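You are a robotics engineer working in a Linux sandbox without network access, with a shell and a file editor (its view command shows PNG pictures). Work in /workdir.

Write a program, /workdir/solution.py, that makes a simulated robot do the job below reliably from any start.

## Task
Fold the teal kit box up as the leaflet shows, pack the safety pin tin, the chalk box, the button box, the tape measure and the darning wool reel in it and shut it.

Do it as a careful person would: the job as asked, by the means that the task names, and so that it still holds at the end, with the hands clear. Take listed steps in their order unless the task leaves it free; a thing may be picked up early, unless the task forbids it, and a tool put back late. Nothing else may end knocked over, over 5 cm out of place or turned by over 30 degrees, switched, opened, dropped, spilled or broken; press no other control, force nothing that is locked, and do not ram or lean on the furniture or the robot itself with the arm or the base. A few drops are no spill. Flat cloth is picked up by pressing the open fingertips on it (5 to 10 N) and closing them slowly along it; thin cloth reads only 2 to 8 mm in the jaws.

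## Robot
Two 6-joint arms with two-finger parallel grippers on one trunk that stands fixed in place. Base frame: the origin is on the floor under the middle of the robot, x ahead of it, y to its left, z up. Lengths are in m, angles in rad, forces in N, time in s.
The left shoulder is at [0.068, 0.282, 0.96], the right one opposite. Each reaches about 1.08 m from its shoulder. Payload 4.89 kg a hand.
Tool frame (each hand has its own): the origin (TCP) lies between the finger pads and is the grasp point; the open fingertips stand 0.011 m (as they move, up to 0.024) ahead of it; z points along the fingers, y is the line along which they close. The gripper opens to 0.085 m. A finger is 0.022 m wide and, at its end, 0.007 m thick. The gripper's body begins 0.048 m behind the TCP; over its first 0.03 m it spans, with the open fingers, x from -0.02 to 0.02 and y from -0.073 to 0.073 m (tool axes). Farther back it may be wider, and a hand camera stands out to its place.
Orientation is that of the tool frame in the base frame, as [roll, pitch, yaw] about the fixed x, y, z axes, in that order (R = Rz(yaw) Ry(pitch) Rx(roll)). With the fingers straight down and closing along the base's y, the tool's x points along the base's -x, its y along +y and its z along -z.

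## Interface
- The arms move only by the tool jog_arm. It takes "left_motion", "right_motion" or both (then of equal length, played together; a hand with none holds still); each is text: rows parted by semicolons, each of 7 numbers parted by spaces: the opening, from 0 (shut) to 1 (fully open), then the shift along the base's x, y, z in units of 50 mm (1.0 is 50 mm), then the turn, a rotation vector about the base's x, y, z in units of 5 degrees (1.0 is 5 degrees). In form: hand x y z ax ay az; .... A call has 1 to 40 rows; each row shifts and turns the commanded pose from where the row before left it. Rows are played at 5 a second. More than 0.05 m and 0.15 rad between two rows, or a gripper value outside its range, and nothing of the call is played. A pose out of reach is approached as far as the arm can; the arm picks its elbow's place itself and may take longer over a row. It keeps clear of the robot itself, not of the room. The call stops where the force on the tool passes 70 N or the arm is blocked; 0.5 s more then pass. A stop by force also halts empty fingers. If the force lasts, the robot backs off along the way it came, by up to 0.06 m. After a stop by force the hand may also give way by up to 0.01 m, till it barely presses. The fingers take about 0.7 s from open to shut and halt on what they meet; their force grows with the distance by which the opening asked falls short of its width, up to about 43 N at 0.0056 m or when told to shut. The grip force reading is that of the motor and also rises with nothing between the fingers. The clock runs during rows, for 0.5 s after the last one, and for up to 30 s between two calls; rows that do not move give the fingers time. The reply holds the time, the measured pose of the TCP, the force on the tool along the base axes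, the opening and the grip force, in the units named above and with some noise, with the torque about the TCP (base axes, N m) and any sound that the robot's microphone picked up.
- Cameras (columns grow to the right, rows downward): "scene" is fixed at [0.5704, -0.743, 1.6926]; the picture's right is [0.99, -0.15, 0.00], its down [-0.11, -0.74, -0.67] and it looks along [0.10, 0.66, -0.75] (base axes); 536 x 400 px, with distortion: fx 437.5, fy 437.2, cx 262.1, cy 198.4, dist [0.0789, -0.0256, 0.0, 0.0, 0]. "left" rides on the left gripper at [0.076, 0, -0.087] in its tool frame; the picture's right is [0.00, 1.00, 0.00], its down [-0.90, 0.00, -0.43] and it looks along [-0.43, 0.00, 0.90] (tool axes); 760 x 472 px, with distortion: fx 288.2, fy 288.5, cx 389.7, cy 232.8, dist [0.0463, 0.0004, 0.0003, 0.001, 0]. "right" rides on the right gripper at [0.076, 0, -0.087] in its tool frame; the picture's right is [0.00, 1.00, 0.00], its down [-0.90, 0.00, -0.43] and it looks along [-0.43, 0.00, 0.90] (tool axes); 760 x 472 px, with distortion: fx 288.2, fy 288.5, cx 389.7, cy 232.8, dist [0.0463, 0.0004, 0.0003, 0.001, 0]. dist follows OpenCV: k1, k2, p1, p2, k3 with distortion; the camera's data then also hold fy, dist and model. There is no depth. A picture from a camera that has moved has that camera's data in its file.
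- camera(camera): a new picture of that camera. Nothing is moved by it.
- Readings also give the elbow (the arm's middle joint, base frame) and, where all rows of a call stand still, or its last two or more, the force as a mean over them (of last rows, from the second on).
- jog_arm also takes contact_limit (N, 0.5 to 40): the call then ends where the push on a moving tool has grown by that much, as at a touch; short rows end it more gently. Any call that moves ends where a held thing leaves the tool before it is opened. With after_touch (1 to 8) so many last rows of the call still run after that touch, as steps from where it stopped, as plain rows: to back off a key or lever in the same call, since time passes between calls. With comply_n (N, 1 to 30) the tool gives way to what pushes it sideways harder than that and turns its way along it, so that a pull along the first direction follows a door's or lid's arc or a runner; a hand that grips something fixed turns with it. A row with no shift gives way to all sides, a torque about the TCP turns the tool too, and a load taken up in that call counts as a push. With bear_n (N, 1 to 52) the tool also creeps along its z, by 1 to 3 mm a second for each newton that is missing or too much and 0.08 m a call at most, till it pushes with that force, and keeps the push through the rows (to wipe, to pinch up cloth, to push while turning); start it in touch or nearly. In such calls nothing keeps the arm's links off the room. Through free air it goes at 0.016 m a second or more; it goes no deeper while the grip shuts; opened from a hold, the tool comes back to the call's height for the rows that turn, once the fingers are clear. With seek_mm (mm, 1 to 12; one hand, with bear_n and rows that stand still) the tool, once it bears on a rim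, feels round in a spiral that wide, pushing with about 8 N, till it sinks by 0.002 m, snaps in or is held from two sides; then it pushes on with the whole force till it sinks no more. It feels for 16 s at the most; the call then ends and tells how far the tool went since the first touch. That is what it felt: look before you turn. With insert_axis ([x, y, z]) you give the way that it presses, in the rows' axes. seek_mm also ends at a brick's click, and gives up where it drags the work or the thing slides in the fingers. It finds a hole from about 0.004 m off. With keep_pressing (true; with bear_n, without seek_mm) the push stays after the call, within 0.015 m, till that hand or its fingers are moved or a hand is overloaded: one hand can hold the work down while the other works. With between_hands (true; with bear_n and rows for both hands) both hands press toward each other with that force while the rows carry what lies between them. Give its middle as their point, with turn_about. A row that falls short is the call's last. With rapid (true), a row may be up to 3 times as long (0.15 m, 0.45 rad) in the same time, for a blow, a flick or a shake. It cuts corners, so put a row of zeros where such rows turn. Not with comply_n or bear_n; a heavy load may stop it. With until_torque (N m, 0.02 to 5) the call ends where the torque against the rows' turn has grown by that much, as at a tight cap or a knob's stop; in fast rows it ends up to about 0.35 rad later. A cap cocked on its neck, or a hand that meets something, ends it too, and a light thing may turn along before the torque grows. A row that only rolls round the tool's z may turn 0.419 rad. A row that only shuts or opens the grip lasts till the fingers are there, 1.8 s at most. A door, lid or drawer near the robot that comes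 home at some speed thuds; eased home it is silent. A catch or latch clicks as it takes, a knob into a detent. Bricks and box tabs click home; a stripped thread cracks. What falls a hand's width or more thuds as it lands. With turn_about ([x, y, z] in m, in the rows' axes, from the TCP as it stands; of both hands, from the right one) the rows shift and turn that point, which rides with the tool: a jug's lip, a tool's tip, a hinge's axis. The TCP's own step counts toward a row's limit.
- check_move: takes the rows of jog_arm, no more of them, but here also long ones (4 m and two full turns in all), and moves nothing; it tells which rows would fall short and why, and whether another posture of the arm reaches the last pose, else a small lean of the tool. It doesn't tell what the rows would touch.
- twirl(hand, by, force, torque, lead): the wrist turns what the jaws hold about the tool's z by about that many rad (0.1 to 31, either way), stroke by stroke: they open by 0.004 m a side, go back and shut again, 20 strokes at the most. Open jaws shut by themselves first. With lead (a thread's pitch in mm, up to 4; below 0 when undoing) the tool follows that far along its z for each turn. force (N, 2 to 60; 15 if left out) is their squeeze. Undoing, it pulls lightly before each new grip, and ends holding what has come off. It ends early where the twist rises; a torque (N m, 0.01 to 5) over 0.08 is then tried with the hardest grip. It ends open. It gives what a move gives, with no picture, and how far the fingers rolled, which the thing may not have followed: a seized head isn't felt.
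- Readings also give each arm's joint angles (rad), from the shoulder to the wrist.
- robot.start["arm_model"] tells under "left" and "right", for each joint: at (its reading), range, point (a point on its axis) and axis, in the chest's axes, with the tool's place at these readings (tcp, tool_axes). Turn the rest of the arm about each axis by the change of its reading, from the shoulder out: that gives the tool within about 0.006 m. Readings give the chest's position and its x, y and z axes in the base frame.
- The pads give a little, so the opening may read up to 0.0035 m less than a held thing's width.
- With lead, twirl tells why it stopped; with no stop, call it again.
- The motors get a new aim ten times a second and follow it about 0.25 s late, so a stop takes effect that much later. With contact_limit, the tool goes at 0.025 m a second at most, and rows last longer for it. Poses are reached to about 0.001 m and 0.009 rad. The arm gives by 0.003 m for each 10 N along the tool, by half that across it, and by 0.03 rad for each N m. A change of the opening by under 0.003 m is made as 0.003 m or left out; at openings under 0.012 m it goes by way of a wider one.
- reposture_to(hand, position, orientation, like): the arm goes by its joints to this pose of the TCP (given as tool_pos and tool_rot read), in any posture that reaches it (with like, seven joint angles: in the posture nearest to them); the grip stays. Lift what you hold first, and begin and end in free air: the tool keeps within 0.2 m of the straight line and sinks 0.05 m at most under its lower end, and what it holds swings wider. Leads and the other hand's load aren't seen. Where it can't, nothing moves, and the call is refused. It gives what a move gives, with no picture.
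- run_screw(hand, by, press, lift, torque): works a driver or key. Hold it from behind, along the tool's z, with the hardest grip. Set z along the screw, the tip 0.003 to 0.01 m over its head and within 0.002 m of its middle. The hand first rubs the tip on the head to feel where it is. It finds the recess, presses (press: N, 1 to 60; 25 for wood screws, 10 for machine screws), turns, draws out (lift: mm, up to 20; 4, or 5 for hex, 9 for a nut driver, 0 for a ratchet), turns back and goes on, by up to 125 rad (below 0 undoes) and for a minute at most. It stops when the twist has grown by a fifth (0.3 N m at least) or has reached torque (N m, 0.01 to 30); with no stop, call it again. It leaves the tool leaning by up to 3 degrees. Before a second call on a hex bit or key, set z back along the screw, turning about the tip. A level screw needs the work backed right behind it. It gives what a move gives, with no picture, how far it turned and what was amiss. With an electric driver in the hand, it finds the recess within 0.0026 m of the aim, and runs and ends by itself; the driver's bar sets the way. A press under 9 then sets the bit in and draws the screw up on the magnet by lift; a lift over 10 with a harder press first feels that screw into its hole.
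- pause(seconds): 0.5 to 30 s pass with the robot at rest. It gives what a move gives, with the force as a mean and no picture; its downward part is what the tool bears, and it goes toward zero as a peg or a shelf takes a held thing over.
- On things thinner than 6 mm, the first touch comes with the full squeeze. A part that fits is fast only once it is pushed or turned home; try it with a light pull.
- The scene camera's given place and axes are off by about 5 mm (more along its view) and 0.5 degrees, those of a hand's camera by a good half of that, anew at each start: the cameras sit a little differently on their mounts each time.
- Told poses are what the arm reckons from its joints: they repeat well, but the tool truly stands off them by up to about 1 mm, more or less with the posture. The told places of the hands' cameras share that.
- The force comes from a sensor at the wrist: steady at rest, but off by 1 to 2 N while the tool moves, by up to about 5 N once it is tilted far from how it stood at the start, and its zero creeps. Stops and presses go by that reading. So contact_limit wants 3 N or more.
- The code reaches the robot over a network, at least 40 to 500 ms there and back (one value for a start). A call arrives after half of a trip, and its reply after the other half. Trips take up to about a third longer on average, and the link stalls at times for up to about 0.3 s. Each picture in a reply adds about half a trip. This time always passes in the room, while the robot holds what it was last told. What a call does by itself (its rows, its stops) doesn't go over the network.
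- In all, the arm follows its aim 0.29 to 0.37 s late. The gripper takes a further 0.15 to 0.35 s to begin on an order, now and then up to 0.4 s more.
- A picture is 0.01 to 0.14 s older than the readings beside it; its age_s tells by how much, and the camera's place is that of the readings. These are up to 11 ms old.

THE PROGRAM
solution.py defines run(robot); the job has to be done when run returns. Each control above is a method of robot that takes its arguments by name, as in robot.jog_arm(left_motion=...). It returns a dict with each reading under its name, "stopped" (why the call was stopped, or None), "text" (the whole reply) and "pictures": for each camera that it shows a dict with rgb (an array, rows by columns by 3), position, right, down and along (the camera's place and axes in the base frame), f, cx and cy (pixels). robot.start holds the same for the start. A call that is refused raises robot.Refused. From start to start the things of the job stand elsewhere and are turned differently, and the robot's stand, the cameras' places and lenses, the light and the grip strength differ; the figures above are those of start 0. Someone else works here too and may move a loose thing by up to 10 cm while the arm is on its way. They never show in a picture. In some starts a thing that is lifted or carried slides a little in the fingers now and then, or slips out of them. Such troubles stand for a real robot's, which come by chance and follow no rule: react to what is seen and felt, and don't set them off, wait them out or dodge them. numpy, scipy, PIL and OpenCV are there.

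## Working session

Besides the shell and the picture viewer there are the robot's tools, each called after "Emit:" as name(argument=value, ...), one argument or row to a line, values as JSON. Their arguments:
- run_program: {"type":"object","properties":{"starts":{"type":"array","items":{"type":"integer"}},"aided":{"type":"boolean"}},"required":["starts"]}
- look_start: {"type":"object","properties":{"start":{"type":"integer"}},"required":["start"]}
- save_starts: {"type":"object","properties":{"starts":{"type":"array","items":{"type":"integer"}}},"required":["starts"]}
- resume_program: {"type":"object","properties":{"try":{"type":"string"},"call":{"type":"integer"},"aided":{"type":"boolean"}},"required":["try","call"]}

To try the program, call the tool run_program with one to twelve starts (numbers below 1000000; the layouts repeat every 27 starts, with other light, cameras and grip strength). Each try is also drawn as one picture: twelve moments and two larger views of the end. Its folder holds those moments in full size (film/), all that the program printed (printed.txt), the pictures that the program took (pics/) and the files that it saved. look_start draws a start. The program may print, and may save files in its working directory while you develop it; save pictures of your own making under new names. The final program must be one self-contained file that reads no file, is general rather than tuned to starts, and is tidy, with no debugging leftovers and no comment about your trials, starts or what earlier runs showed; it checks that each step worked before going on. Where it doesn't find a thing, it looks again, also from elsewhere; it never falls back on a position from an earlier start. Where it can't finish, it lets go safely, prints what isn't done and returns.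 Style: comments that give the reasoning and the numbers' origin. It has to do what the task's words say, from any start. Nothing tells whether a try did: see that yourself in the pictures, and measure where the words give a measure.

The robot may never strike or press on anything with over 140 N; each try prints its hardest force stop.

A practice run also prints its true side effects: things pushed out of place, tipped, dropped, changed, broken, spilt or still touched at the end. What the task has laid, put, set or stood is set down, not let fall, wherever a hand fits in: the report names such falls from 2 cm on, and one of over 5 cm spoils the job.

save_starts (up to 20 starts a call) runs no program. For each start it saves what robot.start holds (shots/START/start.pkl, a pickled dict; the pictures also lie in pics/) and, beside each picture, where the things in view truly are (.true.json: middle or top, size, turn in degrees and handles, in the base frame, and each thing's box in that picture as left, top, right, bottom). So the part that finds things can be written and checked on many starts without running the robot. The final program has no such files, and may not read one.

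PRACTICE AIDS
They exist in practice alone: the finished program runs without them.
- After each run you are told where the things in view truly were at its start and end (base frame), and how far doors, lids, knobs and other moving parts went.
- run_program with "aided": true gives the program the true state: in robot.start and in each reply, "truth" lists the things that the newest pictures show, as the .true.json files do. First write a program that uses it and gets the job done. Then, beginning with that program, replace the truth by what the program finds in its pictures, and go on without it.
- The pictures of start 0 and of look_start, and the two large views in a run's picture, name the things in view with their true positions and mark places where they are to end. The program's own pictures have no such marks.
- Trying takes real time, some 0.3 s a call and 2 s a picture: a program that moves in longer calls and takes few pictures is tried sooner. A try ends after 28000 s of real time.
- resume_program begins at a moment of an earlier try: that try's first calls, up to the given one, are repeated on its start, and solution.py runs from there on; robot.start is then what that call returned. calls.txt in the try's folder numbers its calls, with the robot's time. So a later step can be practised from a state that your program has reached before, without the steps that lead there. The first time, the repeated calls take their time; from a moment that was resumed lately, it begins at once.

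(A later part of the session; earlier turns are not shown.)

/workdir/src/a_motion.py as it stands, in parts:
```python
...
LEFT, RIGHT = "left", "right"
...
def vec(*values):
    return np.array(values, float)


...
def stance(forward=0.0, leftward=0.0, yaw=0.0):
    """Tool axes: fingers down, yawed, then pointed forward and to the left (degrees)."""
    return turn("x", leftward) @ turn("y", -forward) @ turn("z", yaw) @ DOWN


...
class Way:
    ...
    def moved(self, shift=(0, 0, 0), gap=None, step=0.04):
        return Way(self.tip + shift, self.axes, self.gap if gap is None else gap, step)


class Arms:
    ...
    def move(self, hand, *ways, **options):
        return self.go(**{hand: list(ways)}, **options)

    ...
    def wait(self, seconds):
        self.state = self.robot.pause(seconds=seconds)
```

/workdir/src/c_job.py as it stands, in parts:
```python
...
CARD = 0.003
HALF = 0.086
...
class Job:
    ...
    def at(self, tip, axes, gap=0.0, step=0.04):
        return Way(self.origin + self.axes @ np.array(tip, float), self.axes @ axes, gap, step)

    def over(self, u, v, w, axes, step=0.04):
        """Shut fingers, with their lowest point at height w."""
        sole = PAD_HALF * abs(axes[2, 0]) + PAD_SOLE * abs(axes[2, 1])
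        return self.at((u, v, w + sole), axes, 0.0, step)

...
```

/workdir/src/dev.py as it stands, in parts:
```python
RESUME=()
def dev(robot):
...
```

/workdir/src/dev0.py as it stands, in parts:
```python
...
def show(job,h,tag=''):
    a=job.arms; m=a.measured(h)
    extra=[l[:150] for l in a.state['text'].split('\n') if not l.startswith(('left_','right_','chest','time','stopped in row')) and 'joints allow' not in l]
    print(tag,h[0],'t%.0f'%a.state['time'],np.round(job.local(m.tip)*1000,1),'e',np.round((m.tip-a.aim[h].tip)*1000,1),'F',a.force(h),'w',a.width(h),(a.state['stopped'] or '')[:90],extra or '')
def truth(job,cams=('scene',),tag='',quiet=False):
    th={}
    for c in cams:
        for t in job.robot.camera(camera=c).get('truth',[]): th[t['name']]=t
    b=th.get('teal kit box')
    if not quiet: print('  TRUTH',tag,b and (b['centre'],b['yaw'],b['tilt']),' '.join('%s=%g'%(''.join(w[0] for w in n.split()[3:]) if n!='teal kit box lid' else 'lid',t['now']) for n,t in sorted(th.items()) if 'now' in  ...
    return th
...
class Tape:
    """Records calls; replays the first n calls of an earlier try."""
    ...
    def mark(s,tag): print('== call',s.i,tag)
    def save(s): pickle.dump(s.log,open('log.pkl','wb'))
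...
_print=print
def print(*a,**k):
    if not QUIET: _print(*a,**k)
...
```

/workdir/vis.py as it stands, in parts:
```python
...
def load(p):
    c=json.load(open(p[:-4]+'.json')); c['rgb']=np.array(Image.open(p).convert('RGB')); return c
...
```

```bash
cd /workdir && cat src/c_job.py && cat src/dev0.py && cat src/dev.py && cat mk.sh
```

```text
# ---------------------------------------------------------------- the box
CARD = 0.003
HALF = 0.086
SIDE = 0.054
EAR_HINGE = 0.0835
U, V, W = np.eye(3)
SET_TIME = 3.0
FINGER_END = np.array([(0, 0), (0.004, 0), (0.0065, 0.0025), (0.0124, 0.0065)])


def swing(out, degrees):
    """Direction of a panel that lay flat along `out`, and its inward normal."""
    c, s = np.cos(np.radians(degrees)), np.sin(np.radians(degrees))
    return c * out + s * W, -s * out + c * W


class Job:
    def __init__(self, robot):
        self.robot = robot
        self.arms = Arms(robot)
        self.origin, self.axes = np.zeros(3), np.eye(3)

    def local(self, point):
        return self.axes.T @ (point - self.origin)

    def at(self, tip, axes, gap=0.0, step=0.04):
        return Way(self.origin + self.axes @ np.array(tip, float), self.axes @ axes, gap, step)

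    def over(self, u, v, w, axes, step=0.04):
        """Shut fingers, with their lowest point at height w."""
        sole = PAD_HALF * abs(axes[2, 0]) + PAD_SOLE * abs(axes[2, 1])
        return self.at((u, v, w + sole), axes, 0.0, step)

    def pad(self, point, axes, toward, gap, step=0.04):
        """The lower rim of the gripping face of the finger on the `toward` side at a point."""
        across = axes[:, 1] * np.sign(axes[:, 1] @ toward)
        return self.at(point - across * gap / 2 + PAD_HALF * abs(axes[2, 0]) * W, axes, gap, step)

    def hold_ways(self, u, v, axes, force, height=0.09):
        return [self.over(u, v, height, axes), self.over(u, v, 0.012, axes),
                self.over(u, v, CARD - force / STIFFNESS, axes, step=0.007)]

    def lift_edge(self, hand, hinge, out, length, axes, gap, push, angle, floor=-0.001):
        arms = self.arms
        edge = hinge + length * out
        arms.move(hand, self.pad(edge + 0.007 * out + 0.012 * W, axes, out, gap),
                  self.pad(edge + 0.007 * out + floor * W, axes, out, gap, 0.007))
        zero = arms.force(hand)
        depth = 0.004
        for _ in range(3):
            arms.move(hand, self.pad(edge - depth * out + floor * W, axes, out, gap, 0.004))
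            felt = (arms.force(hand) - zero) @ (self.axes @ out)
            if felt > 0.8 * push:
                break
            depth += min((push - felt) / 3000, 0.004)
        ways = []
        for degrees in np.arange(5, angle + 1, 5):
            along, inward = swing(out, degrees)
            ways.append(self.pad(hinge + (length - depth) * along + CARD / 2 * (W - inward) + floor * W,
                                 axes, out, gap, 0.006))
        arms.move(hand, *ways)

    def bend(self, hand, hinge, out, length, axes, gap, first, last, under=0.011):
        lean = (axes[:, 2] @ out) / axes[2, 2]

        def way(degrees, step=0.007):
            along, inward = swing(out, degrees)
            face = hinge + CARD / 2 * (W - inward)
            if degrees < 90:
                point = face + (length - 0.003) * along - under * (W + lean * out)
                point[2] = max(point[2], 0.001)
            else:
                point = face + (length - under) * along
            return self.pad(point, axes, out, gap, step)

        start = way(first)
        clear = self.axes @ (0.012 * out)
        now = self.arms.aim[hand]
        away = (start.tip + clear - now.tip) * vec(1, 1, 0)
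        self.arms.move(hand, now.moved(away, step=0.012), start.moved(clear, step=0.015),
                       *[way(d) for d in np.linspace(first, last, int((last - first) / 8) + 1)])
        self.arms.shift(hand, way(last).tip - self.arms.measured(hand).tip, step=0.004)
        self.arms.wait(SET_TIME)
        show(self, hand, 'bent'); truth(self,(hand,))
        back = [way(d, 0.016) for d in np.linspace(last, 90, 5)[1:]]
        self.arms.move(hand, *back, back[-1].moved(self.axes @ (0.02 * out + 0.01 * W), step=0.015),
                       back[-1].moved(self.axes @ (0.02 * out + 0.05 * W)))

    def fold_side(self, hand, su):
        sv = 1 if hand == LEFT else -1
        other = RIGHT if hand == LEFT else LEFT
        out, hinge = su * U, vec(su * HALF, sv * 0.04, 0)
        axes = turn("x", -10 * sv) @ stance(-4 * su, 0, -90 * sv)
        start = self.pad(hinge + (SIDE + 0.007) * out + 0.04 * W, axes, out, FULL_GAP)
        self.arms.go(**{hand: [start.moved(0.05 * W), start],
                        other: self.hold_ways(0, -0.05 * sv, stance(0, 30 * sv), 42)})
        self.lift_edge(hand, hinge, out, SIDE, axes, FULL_GAP, 14, 40)
        self.bend(hand, hinge, out, SIDE, axes, FULL_GAP, 17, 154)

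    def fold_ear(self, hand, su, sv):
        out, on = su * U, sv * V
        corner = vec(su * HALF, sv * EAR_HINGE, 0.012)
        axes = stance(0, -25 * sv, -90 * sv)

        def way(outside, beyond, gap, up=0.0, step=0.012):
            return self.at(corner + (outside - gap / 2) * out + beyond * on + up * W, axes, gap, step)

        wide, tight = 0.054, 0.028
        self.arms.move(hand, way(0.042, 0.036, 0, 0.065, 0.04), way(0.042, 0.036, 0, 0, 0.02),
                       way(0.008, 0.036, 0), way(-0.006, 0.027, 0), way(-0.012, 0.017, 0),
                       way(0.012, 0.017, wide, step=0.03), way(0.012, 0.017, wide),
                       way(0.010, -0.002, wide, 0.003, 0.008), way(0.004, -0.012, 0.044, 0.006, 0.006),
                       way(0.003, -0.026, 0.040, 0.006, 0.006), way(0.003, -0.026, tight, 0.006, 0.003))
        self.arms.wait(SET_TIME)
        truth(self,(hand,),'pinch')
        loose = tight + 0.008
        self.arms.move(hand, way(0.006, -0.026, loose, 0.006), way(0.004, -0.026, loose, 0.006),
                       way(0.004, -0.026, loose, 0.075, 0.015))

    def draw_near(self, distance=0.045):
        axes = stance(15)
        grips = {LEFT: (0.081, 0.172), RIGHT: (0.127, -0.225)}
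        down, pull = {}, {}
        for hand, (u, v) in grips.items():
            start, end = u + PAD_HALF + 0.007, u + PAD_HALF - distance
            down[hand] = [self.over(start, v, 0.03, axes), self.over(start, v, -0.001, axes, 0.01)]
            pull[hand] = [self.over(start, v, 0.0005, axes), self.over(end, v, 0.0005, axes, 0.008),
                          self.over(end, v, 0.0005, axes), self.over(end + 0.01, v, 0.04, axes)]
        self.arms.go(**down)
        self.arms.go(**pull)

    def curl_inner_wall(self):
        axes, hinge, length = stance(0, -4), vec(0, 0.143, 0), 0.055
        start = self.pad(hinge + (length + 0.007) * V + 0.04 * W, axes, V, FULL_GAP)
        self.arms.go([start.moved(0.06 * W), start],
                     [self.over(0, -0.03, CARD - 30 / STIFFNESS, stance(0, 20), 0.007)])
        self.lift_edge(LEFT, hinge, V, length, axes, FULL_GAP, 12, 70)
        self.arms.move(LEFT, self.arms.aim[LEFT].moved(self.axes @ (0.04 * V), step=0.012),
                       self.arms.aim[LEFT].moved(self.axes @ (0.045 * V + 0.03 * W), gap=0))

    def roll_way(self, wall, top, inner, lean, reach=0.036, gap=None, clear=0.0, step=0.008):
        crease = vec(0, HALF, CARD / 2) + 0.053 * swing(V, wall)[0] + 0.008 * swing(V, wall + top)[0]
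        along, inward = swing(V, wall + top + inner)
        axes = stance(0, -lean)
        back, up = -axes[:, 1], -axes[:, 2]
        corners = FINGER_END[:, :1] * back + FINGER_END[:, 1:] * up
        rim = crease + reach * along - CARD / 2 * inward - corners[np.argmax(corners @ inward)]
        overhang = (0.051 - reach) * max(0, np.sin(np.radians(90 - lean - wall - top - inner)))
        rim += (overhang + clear) * V
        if gap is None:
            gap = (HALF + CARD / 2 - rim[1]) / np.cos(np.radians(lean))
        return self.at(rim - back * gap / 2, axes, gap, step)

    def press_way(self, wall, top, inner, lean, reach, force, gap=None):
        way = self.roll_way(wall, top, inner, lean, reach, gap)
        push, z = force * self.axes @ swing(V, wall + top + inner)[1], way.axes[:, 2]
        return way.moved((push + (push @ z) * z) / (2 * STIFFNESS), step=0.005)

# ---- dev helpers
np.set_printoptions(precision=4,suppress=True,linewidth=160)
def show(job,h,tag=''):
    a=job.arms; m=a.measured(h)
    extra=[l[:150] for l in a.state['text'].split('\n') if not l.startswith(('left_','right_','chest','time','stopped in row')) and 'joints allow' not in l]
    print(tag,h[0],'t%.0f'%a.state['time'],np.round(job.local(m.tip)*1000,1),'e',np.round((m.tip-a.aim[h].tip)*1000,1),'F',a.force(h),'w',a.width(h),(a.state['stopped'] or '')[:90],extra or '')
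def truth(job,cams=('scene',),tag='',quiet=False):
    th={}
    for c in cams:
        for t in job.robot.camera(camera=c).get('truth',[]): th[t['name']]=t
    b=th.get('teal kit box')
    if not quiet: print('  TRUTH',tag,b and (b['centre'],b['yaw'],b['tilt']),' '.join('%s=%g'%(''.join(w[0] for w in n.split()[3:]) if n!='teal kit box lid' else 'lid',t['now']) for n,t in sorted(th.items()) if 'now' in t))
    return th
def setbox(job,th):
    b=th['teal kit box']; job.origin=vec(b['centre'][0],b['centre'][1],0.909); job.axes=turn('z',b['yaw']-180)
DEV=True
import pickle, os
class Tape:
    """Records calls; replays the first n calls of an earlier try."""
    def __init__(s,robot,run=None,n=0):
        s.r=robot; s.Refused=robot.Refused; s.n=n; s.i=0
        if run:
            s.log=pickle.load(open('/workdir/runs/%s/log.pkl'%run,'rb'))[:n+1]
        else: s.log=[('start',{},robot.start)]
        s.start=s.log[0][2]
        global QUIET; QUIET=n>0
    def __getattr__(s,name):
        def f(**kw):
            global QUIET
            s.i+=1
            if s.i<=s.n:
                nm,k,rep=s.log[s.i]
                if nm!=name or k!=kw: _print('REPLAY MISMATCH at',s.i,nm,name)
                if s.i==s.n: QUIET=False
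                return rep
            rep=getattr(s.r,name)(**kw); s.log.append((name,kw,rep)); return rep
        return f
    def mark(s,tag): print('== call',s.i,tag)
    def save(s): pickle.dump(s.log,open('log.pkl','wb'))
QUIET=False
_print=print
def print(*a,**k):
    if not QUIET: _print(*a,**k)
def run(robot):
    t=Tape(robot,*RESUME)
    try: dev(t)
    finally: t.mark('end'); t.save()
RESUME=()
def dev(robot):
    j=Job(robot); a=j.arms
    setbox(j,truth(j,('scene','right','left'),quiet=True))
    j.draw_near()
    setbox(j,truth(j,('left',))); robot.mark('slid')
    j.fold_side(LEFT,1); truth(j,('left',))
    a.shift(RIGHT,vec(0,-0.02,0.08))
    j.fold_side(RIGHT,-1); setbox(j,truth(j,('right','scene'))); robot.mark('sides')
    a.shift(LEFT,vec(0,0,0.008))
    j.fold_ear(RIGHT,-1,-1)
    j.fold_ear(RIGHT,1,-1); robot.mark('back ears')
    H=stance(0,20)
    a.go([a.aim[LEFT].moved(vec(0,0.03,0.08)),a.aim[LEFT].moved(vec(0,0.1,0.1))],[a.aim[RIGHT].moved(gap=0),j.over(0,-0.05,0.1,H)])
    a.move(RIGHT,*j.hold_ways(0,-0.03,H,15))
    j.fold_ear(LEFT,1,1)
    j.fold_ear(LEFT,-1,1); setbox(j,truth(j,('scene','left'))); robot.mark('ears')
    j.curl_inner_wall(); truth(j,('left',)); robot.mark('curled')
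    R=j.roll_way
    w0=R(0,6,20,25,gap=0,clear=0.008)
    a.move(LEFT,w0.moved(vec(0,0.005,0.05)),w0.moved(step=0.015),R(0,15,30,25,gap=0),R(20,20,35,25,gap=0),R(35,18,35,25,gap=0.01),R(50,18,35,25,gap=0.02),R(70,18,35,25,0.025,gap=0.02))
    robot.mark('A70')
    for q in [(88,15,45,25,.009,6,.02),(90,30,50,25,.008,15,.02),(90,60,50,25,.008,20,.02),(90,90,50,22,.008,20),(90,90,60,15,.014,15),(90,90,75,7,.028,10),(90,90,90,0,.034,8,.0125)]:
        a.move(LEFT,j.press_way(*q)); show(j,LEFT,q[:3]); truth(j,('left','right'))
        if np.linalg.norm(a.force(LEFT))>50: break
#!/bin/bash
# usage: mk.sh [devfile]
cd /workdir
if [ -n "$1" ]; then cat src/[a-c]_*.py src/dev0.py "$1" > solution.py; else cat src/[a-d]_*.py > solution.py; fi
python3 -m py_compile solution.py
```

```bash
cd /workdir && ls v | tail -40; ls runs | tail -8; ls runs/033_start0 runs/033_start0/pics | head -80; tail -30 runs/033_start0/printed.txt; tail -30 runs/033_start3/printed.txt
```

```text
a.png
m0.png
028_start0
029_start0
030_start0
031_start0
032_start0
032_start3
033_start0
033_start3
runs/033_start0:
calls.txt
film
film.png
log.pkl
pics
printed.txt
solution.py

runs/033_start0/pics:
000_left.json
000_left.png
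000_right.json
000_right.png
000_scene.json
000_scene.png
001_scene.json
001_scene.png
002_right.json
002_right.png
003_left.json
003_left.png
007_left.json
007_left.png
018_left.json
018_left.png
021_left.json
021_left.png
032_right.json
032_right.png
035_right.json
035_right.png
036_scene.json
036_scene.png
041_right.json
041_right.png
047_right.json
047_right.png
056_left.json
056_left.png
062_left.json
062_left.png
064_scene.json
064_scene.png
065_left.json
065_left.png
074_left.json
074_left.png
078_left.json
078_left.png
079_right.json
079_right.png
081_left.json
081_left.png
082_right.json
082_right.png
084_left.json
084_left.png
085_right.json
085_right.png
087_left.json
087_left.png
088_right.json
088_right.png
090_left.json
090_left.png
091_right.json
091_right.png
093_left.json
093_left.png
094_right.json
094_right.png
097_left.json
097_left.png
098_right.json
098_right.png
  TRUTH  ([0.669, 0.03, 0.91], -179.0, 0) bw=0 fw=0 lbe=-19.6 lfe=-19.6 ls=86.4 lid=-0 rbe=0 rs=0
bent r t54 [ -3.4 -40.3  26.2] e [0.3 0.4 4.2] F [-5.4  1.8  7.6] w 0.085  
  TRUTH  ([0.671, 0.03, 0.91], -179.0, 0) bw=0 fw=0 lfe=-19.6 ls=86.3 rbe=-47.3 rfe=-47.3 rs=151.7 wt=-0
  TRUTH  ([0.671, 0.03, 0.91], -179.0, 0) bw=0 fw=0 iw=0 lfe=-19.6 ls=86.3 rbe=-21.4 rfe=-21.4 rs=86.8 wt=-0
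== call 29 sides
  TRUTH pinch ([0.672, 0.031, 0.91], -178.0, 0) bw=0 fw=0.1 iw=0 lfe=-19.6 ls=86.2 rbe=144.3 rfe=-21.4 rs=88.9 wt=-0
  TRUTH pinch ([0.672, 0.031, 0.91], -178.0, 0) bw=0 fw=0.1 iw=0 lbe=143.4 lfe=-19.6 ls=88.6 rfe=-21.4 rs=87.2 wt=-0
== call 38 back ears
  TRUTH pinch ([0.671, 0.03, 0.91], -178.0, 0) bw=0 fw=0 iw=0 lbe=82 lfe=145.6 ls=88.1 rbe=82.6 rs=87.1 wt=-0
  TRUTH pinch ([0.673, 0.03, 0.91], -178.0, 0) bw=0 fw=0 iw=0 lbe=81.9 ls=86.9 rbe=82.5 rfe=145.5 rs=86.4 wt=-0
  TRUTH  ([0.673, 0.03, 0.91], -178.0, 0) bw=-0 fw=0 lbe=81.9 lfe=83.2 ls=86.9 rbe=82.5 rfe=83.5 rs=85.1
== call 50 ears
  TRUTH  ([0.674, 0.029, 0.91], -178.0, 0) bw=0 fw=-0 iw=15.7 lbe=81.9 ls=86.9 rbe=82.5 rs=85.1 wt=8.1
== call 57 curled
== call 58 A70
(88, 15, 45) l t136 [-1.6 92.  62.6] e [-1.7  1.3  2.4] F [1.2 3.9 2.5] w 0.0195  
  TRUTH  ([0.674, 0.03, 0.91], -178.0, 0) bw=0.1 fw=90.5 iw=24 lbe=81.9 lfe=90.9 rbe=82.5 rfe=91.1 wt=16.5
(90, 30, 50) l t137 [-1.3 83.  60. ] e [-1.4  1.4  5.8] F [-1.8  4.2 10.1] w 0.0203  
  TRUTH  ([0.674, 0.03, 0.91], -178.0, 0) bw=0.1 fw=91.3 iw=31.3 lbe=81.9 lfe=102.3 rbe=82.5 rfe=100.9 wt=30.9
(90, 60, 50) l t138 [-1.2 81.4 54.2] e [-1.3  1.   7.8] F [-1.6  4.3 15.1] w 0.0203  
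  TRUTH  ([0.675, 0.03, 0.91], -178.0, 0) bw=0.1 fw=91.4 iw=31.1 lbe=81.9 lfe=102.6 rbe=82.5 rfe=101 wt=58.3
(90, 90, 50) l t140 [-1.3 83.  54.1] e [-1.3  0.7 11.9] F [-1.9  1.2 21. ] w 0.0183  
  TRUTH  ([0.675, 0.03, 0.91], -178.0, 0) bw=0.1 fw=91.3 iw=30.8 lbe=81.9 lfe=101.5 rbe=82.5 rfe=101 wt=59.8
(90, 90, 60) l t141 [-1.  80.9 55.3] e [-1.  -0.3 16.9] F [-4.   1.8 31.3] w 0.0187  
  TRUTH  ([0.675, 0.03, 0.91], -178.0, 0) bw=0.1 fw=91.3 iw=30.1 lbe=81.9 lfe=101.6 rbe=82.5 rfe=101.2 wt=61.2
(90, 90, 75) l t143 [-1.2 78.8 29.7] e [-1.1 -1.6  3.8] F [ 1.3 -3.9  6. ] w 0.0179  
  TRUTH  ([0.675, 0.03, 0.91], -178.0, 0) bw=0.1 fw=89.5 iw=61 lbe=81.9 lfe=90.6 ls=90.5 rbe=82.5 rfe=90.5 wt=97.6
(90, 90, 90) l t145 [-0.9 79.3 29.9] e [-0.7 -5.1  9.4] F [ 0.5 -9.9 17.4] w 0.0179  
  TRUTH  ([0.675, 0.03, 0.91], -178.0, 0) bw=0.1 fw=88.9 iw=62.2 lbe=81.9 ls=90.5 rbe=82.5 rfe=89.6 wt=97.5
== call 79 end
  TRUTH  ([0.719, 0.081, 0.91], -179.0, 0) bw=0 fw=0 lbe=-28.5 lfe=-28.5 ls=89.5 rbe=0 rs=0 wt=-0
bent r t65 [ -3.7 -39.5  26.2] e [-0.4  2.   4.7] F [-4.2  2.5  8.7] w 0.085  
  TRUTH  ([0.721, 0.081, 0.91], -179.0, 0) bw=0 fw=0 lfe=-28.5 ls=89.4 rbe=-49.4 rfe=-49.4 rs=152.2 wt=-0
  TRUTH  ([0.721, 0.081, 0.91], -179.0, 0) bw=0 fw=0 iw=0 lfe=-28.5 ls=89.4 rbe=-23.6 rfe=-23.6 rs=88.4 wt=-0
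== call 30 sides
  TRUTH pinch ([0.721, 0.081, 0.91], -179.0, 0) bw=0 fw=0 iw=0 lfe=-28.5 ls=89.4 rbe=145.7 rfe=-23.6 rlw=0 rs=92.2 wt=-0
  TRUTH pinch ([0.721, 0.081, 0.91], -179.0, 0) bw=0 fw=0 iw=0 lbe=147 lfe=-28.5 ls=87.8 rfe=-23.6 rs=88.8 wt=-0
== call 39 back ears
  TRUTH pinch ([0.72, 0.081, 0.91], -179.0, 0) bw=0 fw=0 iw=0 lbe=85 lfe=145.9 ls=88.8 rbe=84.4 rs=88.7 wt=-0
  TRUTH pinch ([0.721, 0.081, 0.91], -179.0, 0) bw=0 fw=0 lbe=84.9 lfe=84.7 ls=88.3 rbe=84.3 rfe=146.2 rs=87.3 wt=0
  TRUTH  ([0.721, 0.081, 0.91], -179.0, 0) bw=0 fw=0 lbe=84.9 lfe=84.7 ls=88.3 rbe=84.3 rfe=84.8 rs=85.7
== call 51 ears
  TRUTH  ([0.722, 0.08, 0.91], -179.0, 0) bw=0 fw=-0 iw=23.1 lbe=84.9 ls=88.3 rbe=84.3 rs=85.7 wt=3
== call 58 curled
== call 59 A70
(88, 15, 45) l t158 [-0.5 93.  65.6] e [-0.5  2.2  5.4] F [-0.1  2.9  9.7] w 0.0196  
  TRUTH  ([0.722, 0.08, 0.91], -179.0, 0) bw=0 fw=71.7 iw=67.3 lbe=84.9 lfe=87.7 rbe=84.3 rfe=87 wt=17.5
(90, 30, 50) l t161 [-0.4 82.5 58.9] e [-0.4  0.9  4.6] F [0.2 0.4 7.9] w 0.02  
  TRUTH  ([0.722, 0.08, 0.91], -179.0, 0) bw=0 fw=88.5 iw=72.4 lbe=84.9 lfe=89.5 rbe=84.3 rfe=89.4 wt=17.3
(90, 60, 50) l t164 [-0.4 81.  51. ] e [-0.4  0.7  4.7] F [-0.1  1.   9.5] w 0.02  
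  TRUTH  ([0.722, 0.08, 0.91], -179.0, 0) bw=0 fw=90.5 iw=103 lbe=84.9 lfe=90.1 rbe=84.3 rfe=90.7 wt=18
(90, 90, 50) l t167 [-0.3 81.9 47.8] e [-0.3 -0.4  5.5] F [ 0.6 -2.5  9.1] w 0.018  
  TRUTH  ([0.722, 0.08, 0.91], -179.0, 0) bw=0 fw=89 iw=119.1 lbe=84.9 lfe=89.5 ls=87.2 rbe=84.3 rfe=89.5 wt=17.3
(90, 90, 60) l t169 [-0.5 80.3 43.1] e [-0.5 -0.8  4.7] F [-0.7 -2.9  8.2] w 0.018  
  TRUTH  ([0.722, 0.08, 0.91], -179.0, 0) bw=0 fw=90.2 iw=127.5 lbe=84.9 ls=87.2 rbe=84.3 rfe=89.7 wt=17.1
(90, 90, 75) l t172 [-0.2 78.4 33. ] e [-0.1 -2.   7.1] F [ 0.9 -3.7 10.9] w 0.0185  
  TRUTH  ([0.722, 0.08, 0.91], -179.0, 0) bw=0 fw=90.4 iw=125.9 lbe=84.9 ls=87.4 rbe=84.3 rfe=89.9 wt=31
(90, 90, 90) l t177 [-0.1 83.9 22. ] e [-0.1 -0.5  1.5] F [ 0.4 -4.   3.4] w 0.0132  
  TRUTH  ([0.722, 0.081, 0.91], -179.0, 0) bw=0.1 fw=90.5 iw=121.5 lbe=84.8 ls=87.8 rbe=84.3 rfe=89.9 wt=53.8
== call 81 end
```

View /workdir/start0/pics/000_scene.png

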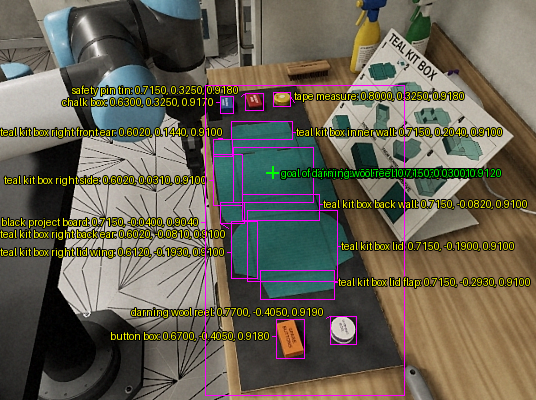

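```bash
cd /workdir && python3 -c "
from PIL import Image
a=Image.open('runs/033_start0/pics/097_left.png');b=Image.open('runs/033_start0/pics/098_right.png')
im=Image.new('RGB',(1520,472));im.paste(a,(0,0));im.paste(b,(760,0));im.save('v/a.png')"; cat lg.py; cat vis.py
```

```text
import pickle,sys,numpy as np
np.set_printoptions(precision=1,suppress=True,linewidth=170)
L=pickle.load(open(f'/workdir/runs/{sys.argv[1]}/log.pkl','rb')); lo=int(sys.argv[2]); hi=int(sys.argv[3])
cmd={h:np.array(L[0][2][h+'_tool_pos'],float) for h in ('left','right')}
for i,(n,k,r) in enumerate(L):
    if n!='jog_arm': continue
    s=''
    for h in cmd:
        if h+'_motion' in k:
            rows=np.array([[float(x) for x in w.split()] for w in k[h+'_motion'].split(';')]); cmd[h]=cmd[h]+rows[:,1:4].sum(0)*.05
            s+=' %s%d'%(h[0].upper(),len(rows))
        else: s+=' '+h[0]
        s+=' e%s F%s'%((np.array(r[h+'_tool_pos'])-cmd[h])*1000,np.array(r[h+'_contact_force']))
    ex=[l[:260] for l in r['text'].split('\n') if not l.startswith(('left_','right_','chest','time')) and 'joints allow' not in l]
    if lo<=i<=hi: print(i,'t%.0f'%r['time'],s,ex or '')
import numpy as np, cv2, json
from PIL import Image
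def load(p):
    c=json.load(open(p[:-4]+'.json')); c['rgb']=np.array(Image.open(p).convert('RGB')); return c
def proj(c,P):
    d=np.asarray(P,float)-np.array(c['position'])
    z=d@np.array(c['along']); x=d@np.array(c['right'])/z; y=d@np.array(c['down'])/z
    k1,k2,p1,p2,k3=c['dist']; r2=x*x+y*y; g=1+k1*r2+k2*r2*r2+k3*r2**3
    return np.stack([c['cx']+c['f']*(x*g+2*p1*x*y+p2*(r2+2*x*x)), c['cy']+c['fy']*(y*g+p1*(r2+2*y*y)+2*p2*x*y)],-1)
def ortho(c,x0,x1,y0,y1,z,res=0.0004):
    # picture: up=+x, left=+y
    X,Y=np.meshgrid(np.arange(x1,x0,-res),np.arange(y1,y0,-res),indexing='ij')
    uv=proj(c,np.stack([X,Y,np.full_like(X,z)],-1)).astype(np.float32)
    return cv2.remap(c['rgb'],uv[...,0],uv[...,1],cv2.INTER_CUBIC)
def ray(c,u,v):
    K=np.array([[c['f'],0,c['cx']],[0,c['fy'],c['cy']],[0,0,1.]])
    x,y=cv2.undistortPoints(np.array([[[u,v]]],float),K,np.array(c['dist'],float))[0,0]
    return np.array(c['position']),np.array(c['along'])+x*np.array(c['right'])+y*np.array(c['down'])
def onz(c,u,v,z):
    o,d=ray(c,u,v); return o+d*(z-o[2])/d[2]
```

View /workdir/v/a.png

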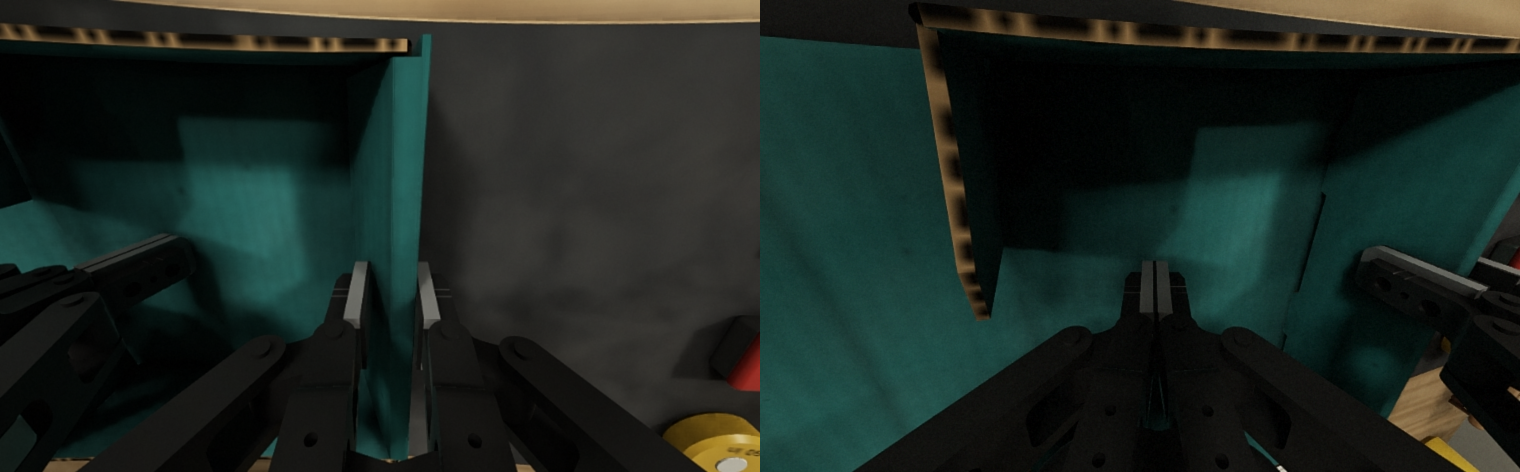

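```bash
cd /workdir
python3 - <<'E'
import re
s=open('src/c_job.py').read()
s=s.replace("crease = vec(0, HALF, CARD / 2) + 0.053","crease = vec(0.04, HALF, CARD / 2) + 0.053")
open('src/c_job.py','w').write(s)
s=open('src/dev0.py').read()
s=s.replace("""    t=Tape(robot,*RESUME)
""","""    res=()
    for r,n in RESUME:
        if abs(pickle.load(open('/workdir/runs/%s/log.pkl'%r,'rb'))[n][2].get('time',-1)-robot.start.get('time',-5))<0.3: res=(r,n)
    if RESUME and not res: res=RESUME[0]; _print('NO RESUME MATCH',robot.start.get('time'))
    t=Tape(robot,*res)
""")
open('src/dev0.py','w').write(s)
E
python3 - <<'E'
import pickle
for r,n in (('033_start0',57),('033_start3',58)):
    L=pickle.load(open(f'/workdir/runs/{r}/log.pkl','rb'))
    for i in (n-2,n-1,n): print(r,i,L[i][0],list(L[i][2].keys()),L[i][2].get('time'))
print({h:[(j['at'],j['range']) for j in L[0][2]['arm_model'][h]['joints']] if 'joints' in L[0][2]['arm_model'][h] else L[0][2]['arm_model'][h] for h in ('left',)})
E
sed -n 55,60p runs/033_start0/calls.txt | cut -c1-150
```

```text
033_start0 55 jog_arm ['stopped', 'text', 'time', 'left_tool_pos', 'left_tool_rot', 'left_contact_force', 'left_ft_torque', 'left_width', 'left_finger_force', 'left_joint angles', 'left_elbow', 'right_tool_pos', 'right_tool_rot', 'right_contact_force', 'right_ft_torque', 'right_width', 'right_finger_force', 'right_joint angles', 'right_elbow', "left joints allow a turn about the tool's z of", 'chest position', 'chest axes', 'truth', 'pictures'] 125.5
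033_start0 56 jog_arm ['stopped', 'text', 'time', 'left_tool_pos', 'left_tool_rot', 'left_contact_force', 'left_ft_torque', 'left_width', 'left_finger_force', 'left_joint angles', 'left_elbow', 'right_tool_pos', 'right_tool_rot', 'right_contact_force', 'right_ft_torque', 'right_width', 'right_finger_force', 'right_joint angles', 'right_elbow', "left joints allow a turn about the tool's z of", 'chest position', 'chest axes', 'truth', 'pictures'] 128.1
033_start0 57 camera ['stopped', 'text', 'taken', 'truth', 'pictures'] None
033_start3 56 jog_arm ['stopped', 'text', 'time', 'left_tool_pos', 'left_tool_rot', 'left_contact_force', 'left_ft_torque', 'left_width', 'left_finger_force', 'left_joint angles', 'left_elbow', 'right_tool_pos', 'right_tool_rot', 'right_contact_force', 'right_ft_torque', 'right_width', 'right_finger_force', 'right_joint angles', 'right_elbow', "left joints allow a turn about the tool's z of", 'chest position', 'chest axes', 'truth', 'pictures'] 146.6
033_start3 57 jog_arm ['stopped', 'text', 'time', 'left_tool_pos', 'left_tool_rot', 'left_contact_force', 'left_ft_torque', 'left_width', 'left_finger_force', 'left_joint angles', 'left_elbow', 'right_tool_pos', 'right_tool_rot', 'right_contact_force', 'right_ft_torque', 'right_width', 'right_finger_force', 'right_joint angles', 'right_elbow', "left joints allow a turn about the tool's z of", 'chest position', 'chest axes', 'truth', 'pictures'] 149.5
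033_start3 58 camera ['stopped', 'text', 'taken', 'truth', 'pictures'] None
{'left': {'at': [-0.09495, -0.05777, 0.0, 1.59157, 1.53467, 1.57062, -0.09495], 'range': [[-2.96706, 2.96706], [-1.65806, 1.95477], [0.0, 0.0], [0.03491, 2.86234], [-1.15192, 4.76475], [-2.96706, 2.96706], [-3.05433, 3.05433]], 'point': [[0.06, 0.42, 0.0], [0.0731, 0.2826, 0.0], [0.0731, 0.2826, 0.0], [0.0363, 0.4107, 0.4243], [0.4262, 0.4478, 0.4388], [0.4383, 0.3214, 0.4388], [0.5379, 0.3309, 0.3388]], 'axis': [[0.0, 0.0, -1.0], [-0.0947, 0.9955, 0.0], [0.0, 0.0, 0.0], [-0.0947, 0.9955, 0.0], [0.0947, -0.9955, 0.0], [0.9955, 0.0947, 0.0007], [-0.0007, 0.0001, 1.0]], 'slides': [False, False, False, False, False, False, False], 'tcp': [0.538, 0.3308, 0.1968], 'tool_axes': [[-1.0, 0.0001, -0.0007], [0.0001, 1.0, -0.0001], [0.0007, -0.0001, -1.0]]}}
55 125.5 s jog_arm
56 128.1 s jog_arm
57 128.1 s camera
58 134.1 s jog_arm
59 135.8 s jog_arm
60 135.8 s camera
```

```bash
cd /workdir && python3 - <<'E'
s=open('src/dev.py').read()
head=s[:s.index("    R=j.roll_way")].replace("RESUME=()","RESUME=[('033_start0',56),('033_start3',57)]")
tail='''    R=j.roll_way
    w0=R(0,6,20,25,gap=0,clear=0.008)
    a.move(LEFT,w0.moved(vec(0,0.005,0.05)),w0.moved(step=0.015),R(0,15,30,25,gap=0),R(20,20,35,25,gap=0),R(35,18,35,25,gap=0.013),R(50,18,35,25,gap=0.025),R(70,18,40,25,0.03,gap=0.03),
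           R(88,18,55,25,.025),R(90,25,70,25,.024))
    show(j,LEFT,'A90'); truth(j,('left',))
    a.move(LEFT,R(90,35,90,25,.024),R(90,50,100,20,.026),R(90,55,108,10,.032),R(90,55,116,0,.036),j.at((0.04,0.0875-0.00625,0.02),stance(),0.0125,0.004))
    show(j,LEFT,'pinch'); truth(j,('left','right')); robot.mark('pinched')
    P=stance(40,20)
    def poke(w,step=0.04): return j.at(vec(-0.06,0.0795,w)-0.011*P[:,0]*np.sign(-P[2,0]),P,0,step)
    a.move(RIGHT,j.over(0,-0.03,0.10,H,0.03),j.over(-0.05,0.03,0.1,P),poke(0.075),poke(0.062,0.006))
    show(j,RIGHT,'above'); truth(j,('right','scene')); robot.mark('above')
    for w in (0.052,0.045,0.040,0.035):
        a.move(RIGHT,poke(w,0.003)); show(j,RIGHT,w); show(j,LEFT); truth(j,('right',))
        if 'click' in a.state['text']: break
    robot.mark('pressed')
    if 'click' not in a.state['text']:
        a.move(LEFT,j.at((0.04,0.0875-0.005,0.02),stance(),0.008,0.004)); a.wait(1); show(j,RIGHT); show(j,LEFT,'hard'); truth(j,('right',))
    a.move(RIGHT,poke(0.075,0.01),j.over(-0.05,0.0,0.1,P)); truth(j,('right',))
    a.move(LEFT,j.at((0.04,0.082,0.02),stance(),0.04,0.01)); a.wait(0.5); truth(j,('left','right'))
'''
open('src/dev.py','w').write(head+tail)
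E
./mk.sh src/dev.py
```

```text
(no output)
```

Emit:
resume_program(
  try="033_start0",
  call=56,
  aided=true,
)

```text
start 0: the program ran to its end; ended at 158 s after 27 calls; force stops 0; side effects: kit box inner is still touched; picture: runs/034_start0/film.png
truly, at the start (base frame, m): teal kit box middle [0.715, 0.031, 0.91], turned 180.0 degrees; safety pin tin middle [0.715, 0.325, 0.918], turned -86.0 degrees; teal kit box inside top [0.715, 0.03, 0.912], turned 180.0 degrees; chalk box middle [0.63, 0.325, 0.917], turned -93.0 degrees; button box middle [0.67, -0.405, 0.918], turned -85.0 degrees; tape measure middle [0.8, 0.325, 0.918], turned -90.0 degrees; darning wool reel middle [0.77, -0.405, 0.919], turned -90.0 degrees; teal kit box right lid wing middle [0.612, -0.193, 0.91], turned to 0.0 degrees (shut 90.0, open 0.0); teal kit box right back ear middle [0.602, -0.081, 0.91], turned to 0.0 degrees (shut 90.0, open 0.0); teal kit box lid middle [0.715, -0.19, 0.91], turned to 0.0 degrees (shut 90.0, open 0.0); teal kit box back wall middle [0.715, -0.082, 0.91], turned to -0.0 degrees (shut 90.0, open 0.0); teal kit box right side middle [0.602, 0.031, 0.91], turned to -0.0 degrees (shut 90.0, open 0.0); teal kit box right front ear middle [0.602, 0.144, 0.91], turned to -0.0 degrees (shut 90.0, open 0.0); black project board middle [0.715, -0.04, 0.904], turned -90.0 degrees; teal kit box lid flap middle [0.715, -0.293, 0.91], turned to 0.0 degrees (shut 90.0, open 0.0); teal kit box inner wall middle [0.715, 0.204, 0.91], turned to -0.0 degrees (shut 90.0, open 0.0)
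truly, at the end (base frame, m): teal kit box middle [0.675, 0.034, 0.91], turned -178.0 degrees; safety pin tin middle [0.716, 0.325, 0.918], turned -86.0 degrees; teal kit box inside top [0.675, 0.033, 0.912], turned -178.0 degrees; chalk box middle [0.631, 0.325, 0.917], turned -93.0 degrees; button box middle [0.671, -0.405, 0.918], turned -85.0 degrees; tape measure middle [0.801, 0.325, 0.918], turned -90.0 degrees; darning wool reel middle [0.77, -0.405, 0.919], turned -90.0 degrees; teal kit box inner wall middle [0.672, 0.103, 0.945], turned to 93.1 degrees (shut 90.0, open 0.0); teal kit box front wall middle [0.672, 0.122, 0.937], turned to 87.5 degrees (shut 90.0, open 0.0); teal kit box wall top middle [0.672, 0.12, 0.966], turned to 56.7 degrees (shut 90.0, open 0.0); teal kit box left side middle [0.762, 0.037, 0.937], turned to 88.3 degrees (shut 90.0, open 0.0); teal kit box right front ear middle [0.614, 0.116, 0.938], turned to 89.4 degrees (shut 90.0, open 0.0); teal kit box right side middle [0.588, 0.031, 0.937], turned to 88.3 degrees (shut 90.0, open 0.0); teal kit box right back ear middle [0.62, -0.055, 0.938], turned to 82.4 degrees (shut 90.0, open 0.0); black project board middle [0.716, -0.04, 0.904], turned -90.0 degrees; teal kit box left back ear middle [0.736, -0.051, 0.938], turned to 81.8 degrees (shut 90.0, open 0.0)
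truly, parts that move: teal kit box right lid wing turns from 90 (shut) to 0 (open) degrees: 0 at the start, 0 to 0 on the way, 0 at the end; teal kit box right back ear turns from 90 (shut) to 0 (open) degrees: 0 at the start, -47.3 to 144.3 on the way, 82.4 at the end; teal kit box lid turns from 90 (shut) to 0 (open) degrees: 0 at the start, 0 to 0 on the way, -0 at the end; teal kit box back wall turns from 90 (shut) to 0 (open) degrees: -0 at the start, -0 to -0 on the way, 0 at the end; teal kit box right side turns from 90 (shut) to 0 (open) degrees: -0 at the start, -0 to 151.7 on the way, 88.3 at the end; teal kit box right front ear turns from 90 (shut) to 0 (open) degrees: -0 at the start, -47.3 to 145.6 on the way, 89.4 at the end; teal kit box lid flap turns from 90 (shut) to 0 (open) degrees: 0 at the start, 0 to 0 on the way, 0 at the end; teal kit box inner wall turns from 90 (shut) to 0 (open) degrees: -0 at the start, -0 to 110.6 on the way, 93.1 at the end
  TRUTH  ([0.674, 0.029, 0.91], -178.0, 0) bw=0 fw=-0 iw=15.7 lbe=81.9 ls=86.9 rbe=82.5 rs=85.1 wt=8.1
== call 57 curled
A90 l t135 [38.5 73.9 57.5] e [-1.6  0.8  3. ] F [0.8 2.6 3.6] w 0.0324  
  TRUTH  ([0.674, 0.029, 0.91], -178.0, 0) bw=0 fw=90.8 iw=38.8 lbe=81.9 lfe=94.4 ls=84.7 rbe=82.5 wt=40.3
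pinch l t140 [39.  81.5 21.8] e [-1.   0.2  1.8] F [-2.4  2.5  4.4] w 0.0121  
  TRUTH  ([0.675, 0.029, 0.91], -178.0, 0) bw=0 fw=89.8 iw=109.1 lbe=81.9 lfe=89.8 ls=88.1 rbe=82.5 wt=66.3
== call 63 pinched
above r t144 [-51.2  77.5  67.7] e [ 0.4  0.5 -1. ] F [0.  0.6 0.1] w 0.0  
  TRUTH  ([0.675, 0.029, 0.91], -178.0, 0) fw=89.8 iw=109.9 lbe=81.9 lfe=89.8 ls=88.1 rbe=82.5 rfe=89.8 rs=88.1 wt=66.1
== call 66 above
0.052 r t145 [-51.3  77.4  63.8] e [0.2 0.3 5.1] F [ 0.4 -0.2 11.9] w 0.0  
 l t145 [40.  81.4 20.2] e [0.  0.1 0.2] F [1.2 1.3 1.9] w 0.0117  
  TRUTH  ([0.675, 0.029, 0.91], -178.0, 0) fw=89.7 iw=107.7 lbe=81.9 ls=88.2 rbe=82.5 rfe=89.6 rs=88.2 wt=68.5
0.045 r t147 [-51.3  77.3  63.4] e [ 0.2  0.2 11.8] F [ 0.1 -0.7 23.1] w 0.0  
 l t147 [39.9 81.4 20.1] e [-0.1  0.1  0.1] F [2.2 1.7 0.8] w 0.0117  
  TRUTH  ([0.675, 0.029, 0.91], -178.0, 0) fw=89.7 iw=106.6 lbe=81.9 ls=88.3 rbe=82.5 rfe=89.6 rs=88.3 wt=69.9
0.04 r t148 [-51.3  77.5  63.3] e [ 0.3  0.5 16.6] F [-0.1 -1.4 31.9] w 0.0  
 l t148 [40.2 81.2 20.1] e [ 0.2 -0.   0.1] F [2.5 1.4 0.7] w 0.0117  
  TRUTH  ([0.675, 0.029, 0.91], -178.0, 0) fw=89.7 iw=106.5 lbe=81.9 ls=88.3 rbe=82.5 rfe=89.6 rs=88.3 wt=70
0.035 r t149 [-51.3  77.6  63.2] e [ 0.3  0.5 21.6] F [-2.8 -1.6 38.9] w 0.0  
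 l t149 [40.1 81.2 20.1] e [ 0.1 -0.   0.1] F [3.1 2.  0.2] w 0.0117  
  TRUTH  ([0.675, 0.029, 0.91], -178.0, 0) fw=89.7 iw=106.4 lbe=81.9 ls=88.3 rbe=82.5 rfe=89.6 rs=88.3 wt=70.1
== call 74 pressed
 r t152 [-51.3  77.5  63.2] e [ 0.3  0.4 21.6] F [-3.  -1.4 38.7] w 0.0  
hard l t152 [40.2 82.1 20.1] e [ 0.2 -0.4  0.1] F [ 3.2 -0.4  1.3] w 0.0105  
  TRUTH  ([0.675, 0.029, 0.91], -178.0, 0) fw=89.8 iw=108.4 lbe=81.9 ls=88.3 rbe=82.5 rfe=89.6 rs=88.3 wt=69.8
  TRUTH  ([0.675, 0.029, 0.91], -178.0, 0) fw=90 iw=110.6 lbe=81.9 ls=88.3 rbe=82.5 rfe=89.6 rs=88.3 wt=69.5
  TRUTH  ([0.675, 0.034, 0.91], -178.0, 0) fw=87.5 iw=93.1 lbe=81.8 ls=88.3 rbe=82.4 rfe=89.4 rs=88.3 wt=56.7
== call 83 end
```

```bash
cd /workdir && python3 - <<'E'
s=open('src/dev.py').read()
head=s[:s.index("    a.move(LEFT,R(90,35,90")]
tail='''    a.move(LEFT,R(90,35,90,25,.024),R(90,50,100,20,.026),R(90,55,108,10,.032),R(90,55,116,0,.036),j.at((0.04,0.0875-0.00625,0.02),stance(),0.0125,0.004))
    a.move(LEFT,j.at((0.04,0.0875-0.005,0.02),stance(),0.009,0.004))
    show(j,LEFT,'pinch %g'%a.state['left_finger_force']); truth(j,('left','right')); robot.mark('pinched')
    P=stance(40,20)
    def poke(w,step=0.04): return j.at(vec(-0.06,0.0795,w)-0.011*P[:,0]*np.sign(-P[2,0]),P,0,step)
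    a.move(RIGHT,j.over(0,-0.03,0.10,H,0.03),j.over(-0.05,0.03,0.1,P),poke(0.075),poke(0.062,0.006))
    show(j,RIGHT,'above'); truth(j,('right','scene')); robot.mark('above')
    for w in (0.045,0.035,0.027,0.021):
        a.move(RIGHT,poke(w,0.003)); show(j,RIGHT,w); show(j,LEFT,a.state['left_finger_force']); truth(j,('right',))
        if 'click' in a.state['text']: break
    robot.mark('pressed')
    a.move(RIGHT,poke(0.075,0.01),j.over(-0.05,0.0,0.1,P)); truth(j,('right',))
    a.move(LEFT,j.at((0.04,0.082,0.02),stance(),0.04,0.01)); a.wait(0.5); truth(j,('left','right'))
'''
open('src/dev.py','w').write(head+tail)
E
./mk.sh src/dev.py
```

```text
(no output)
```

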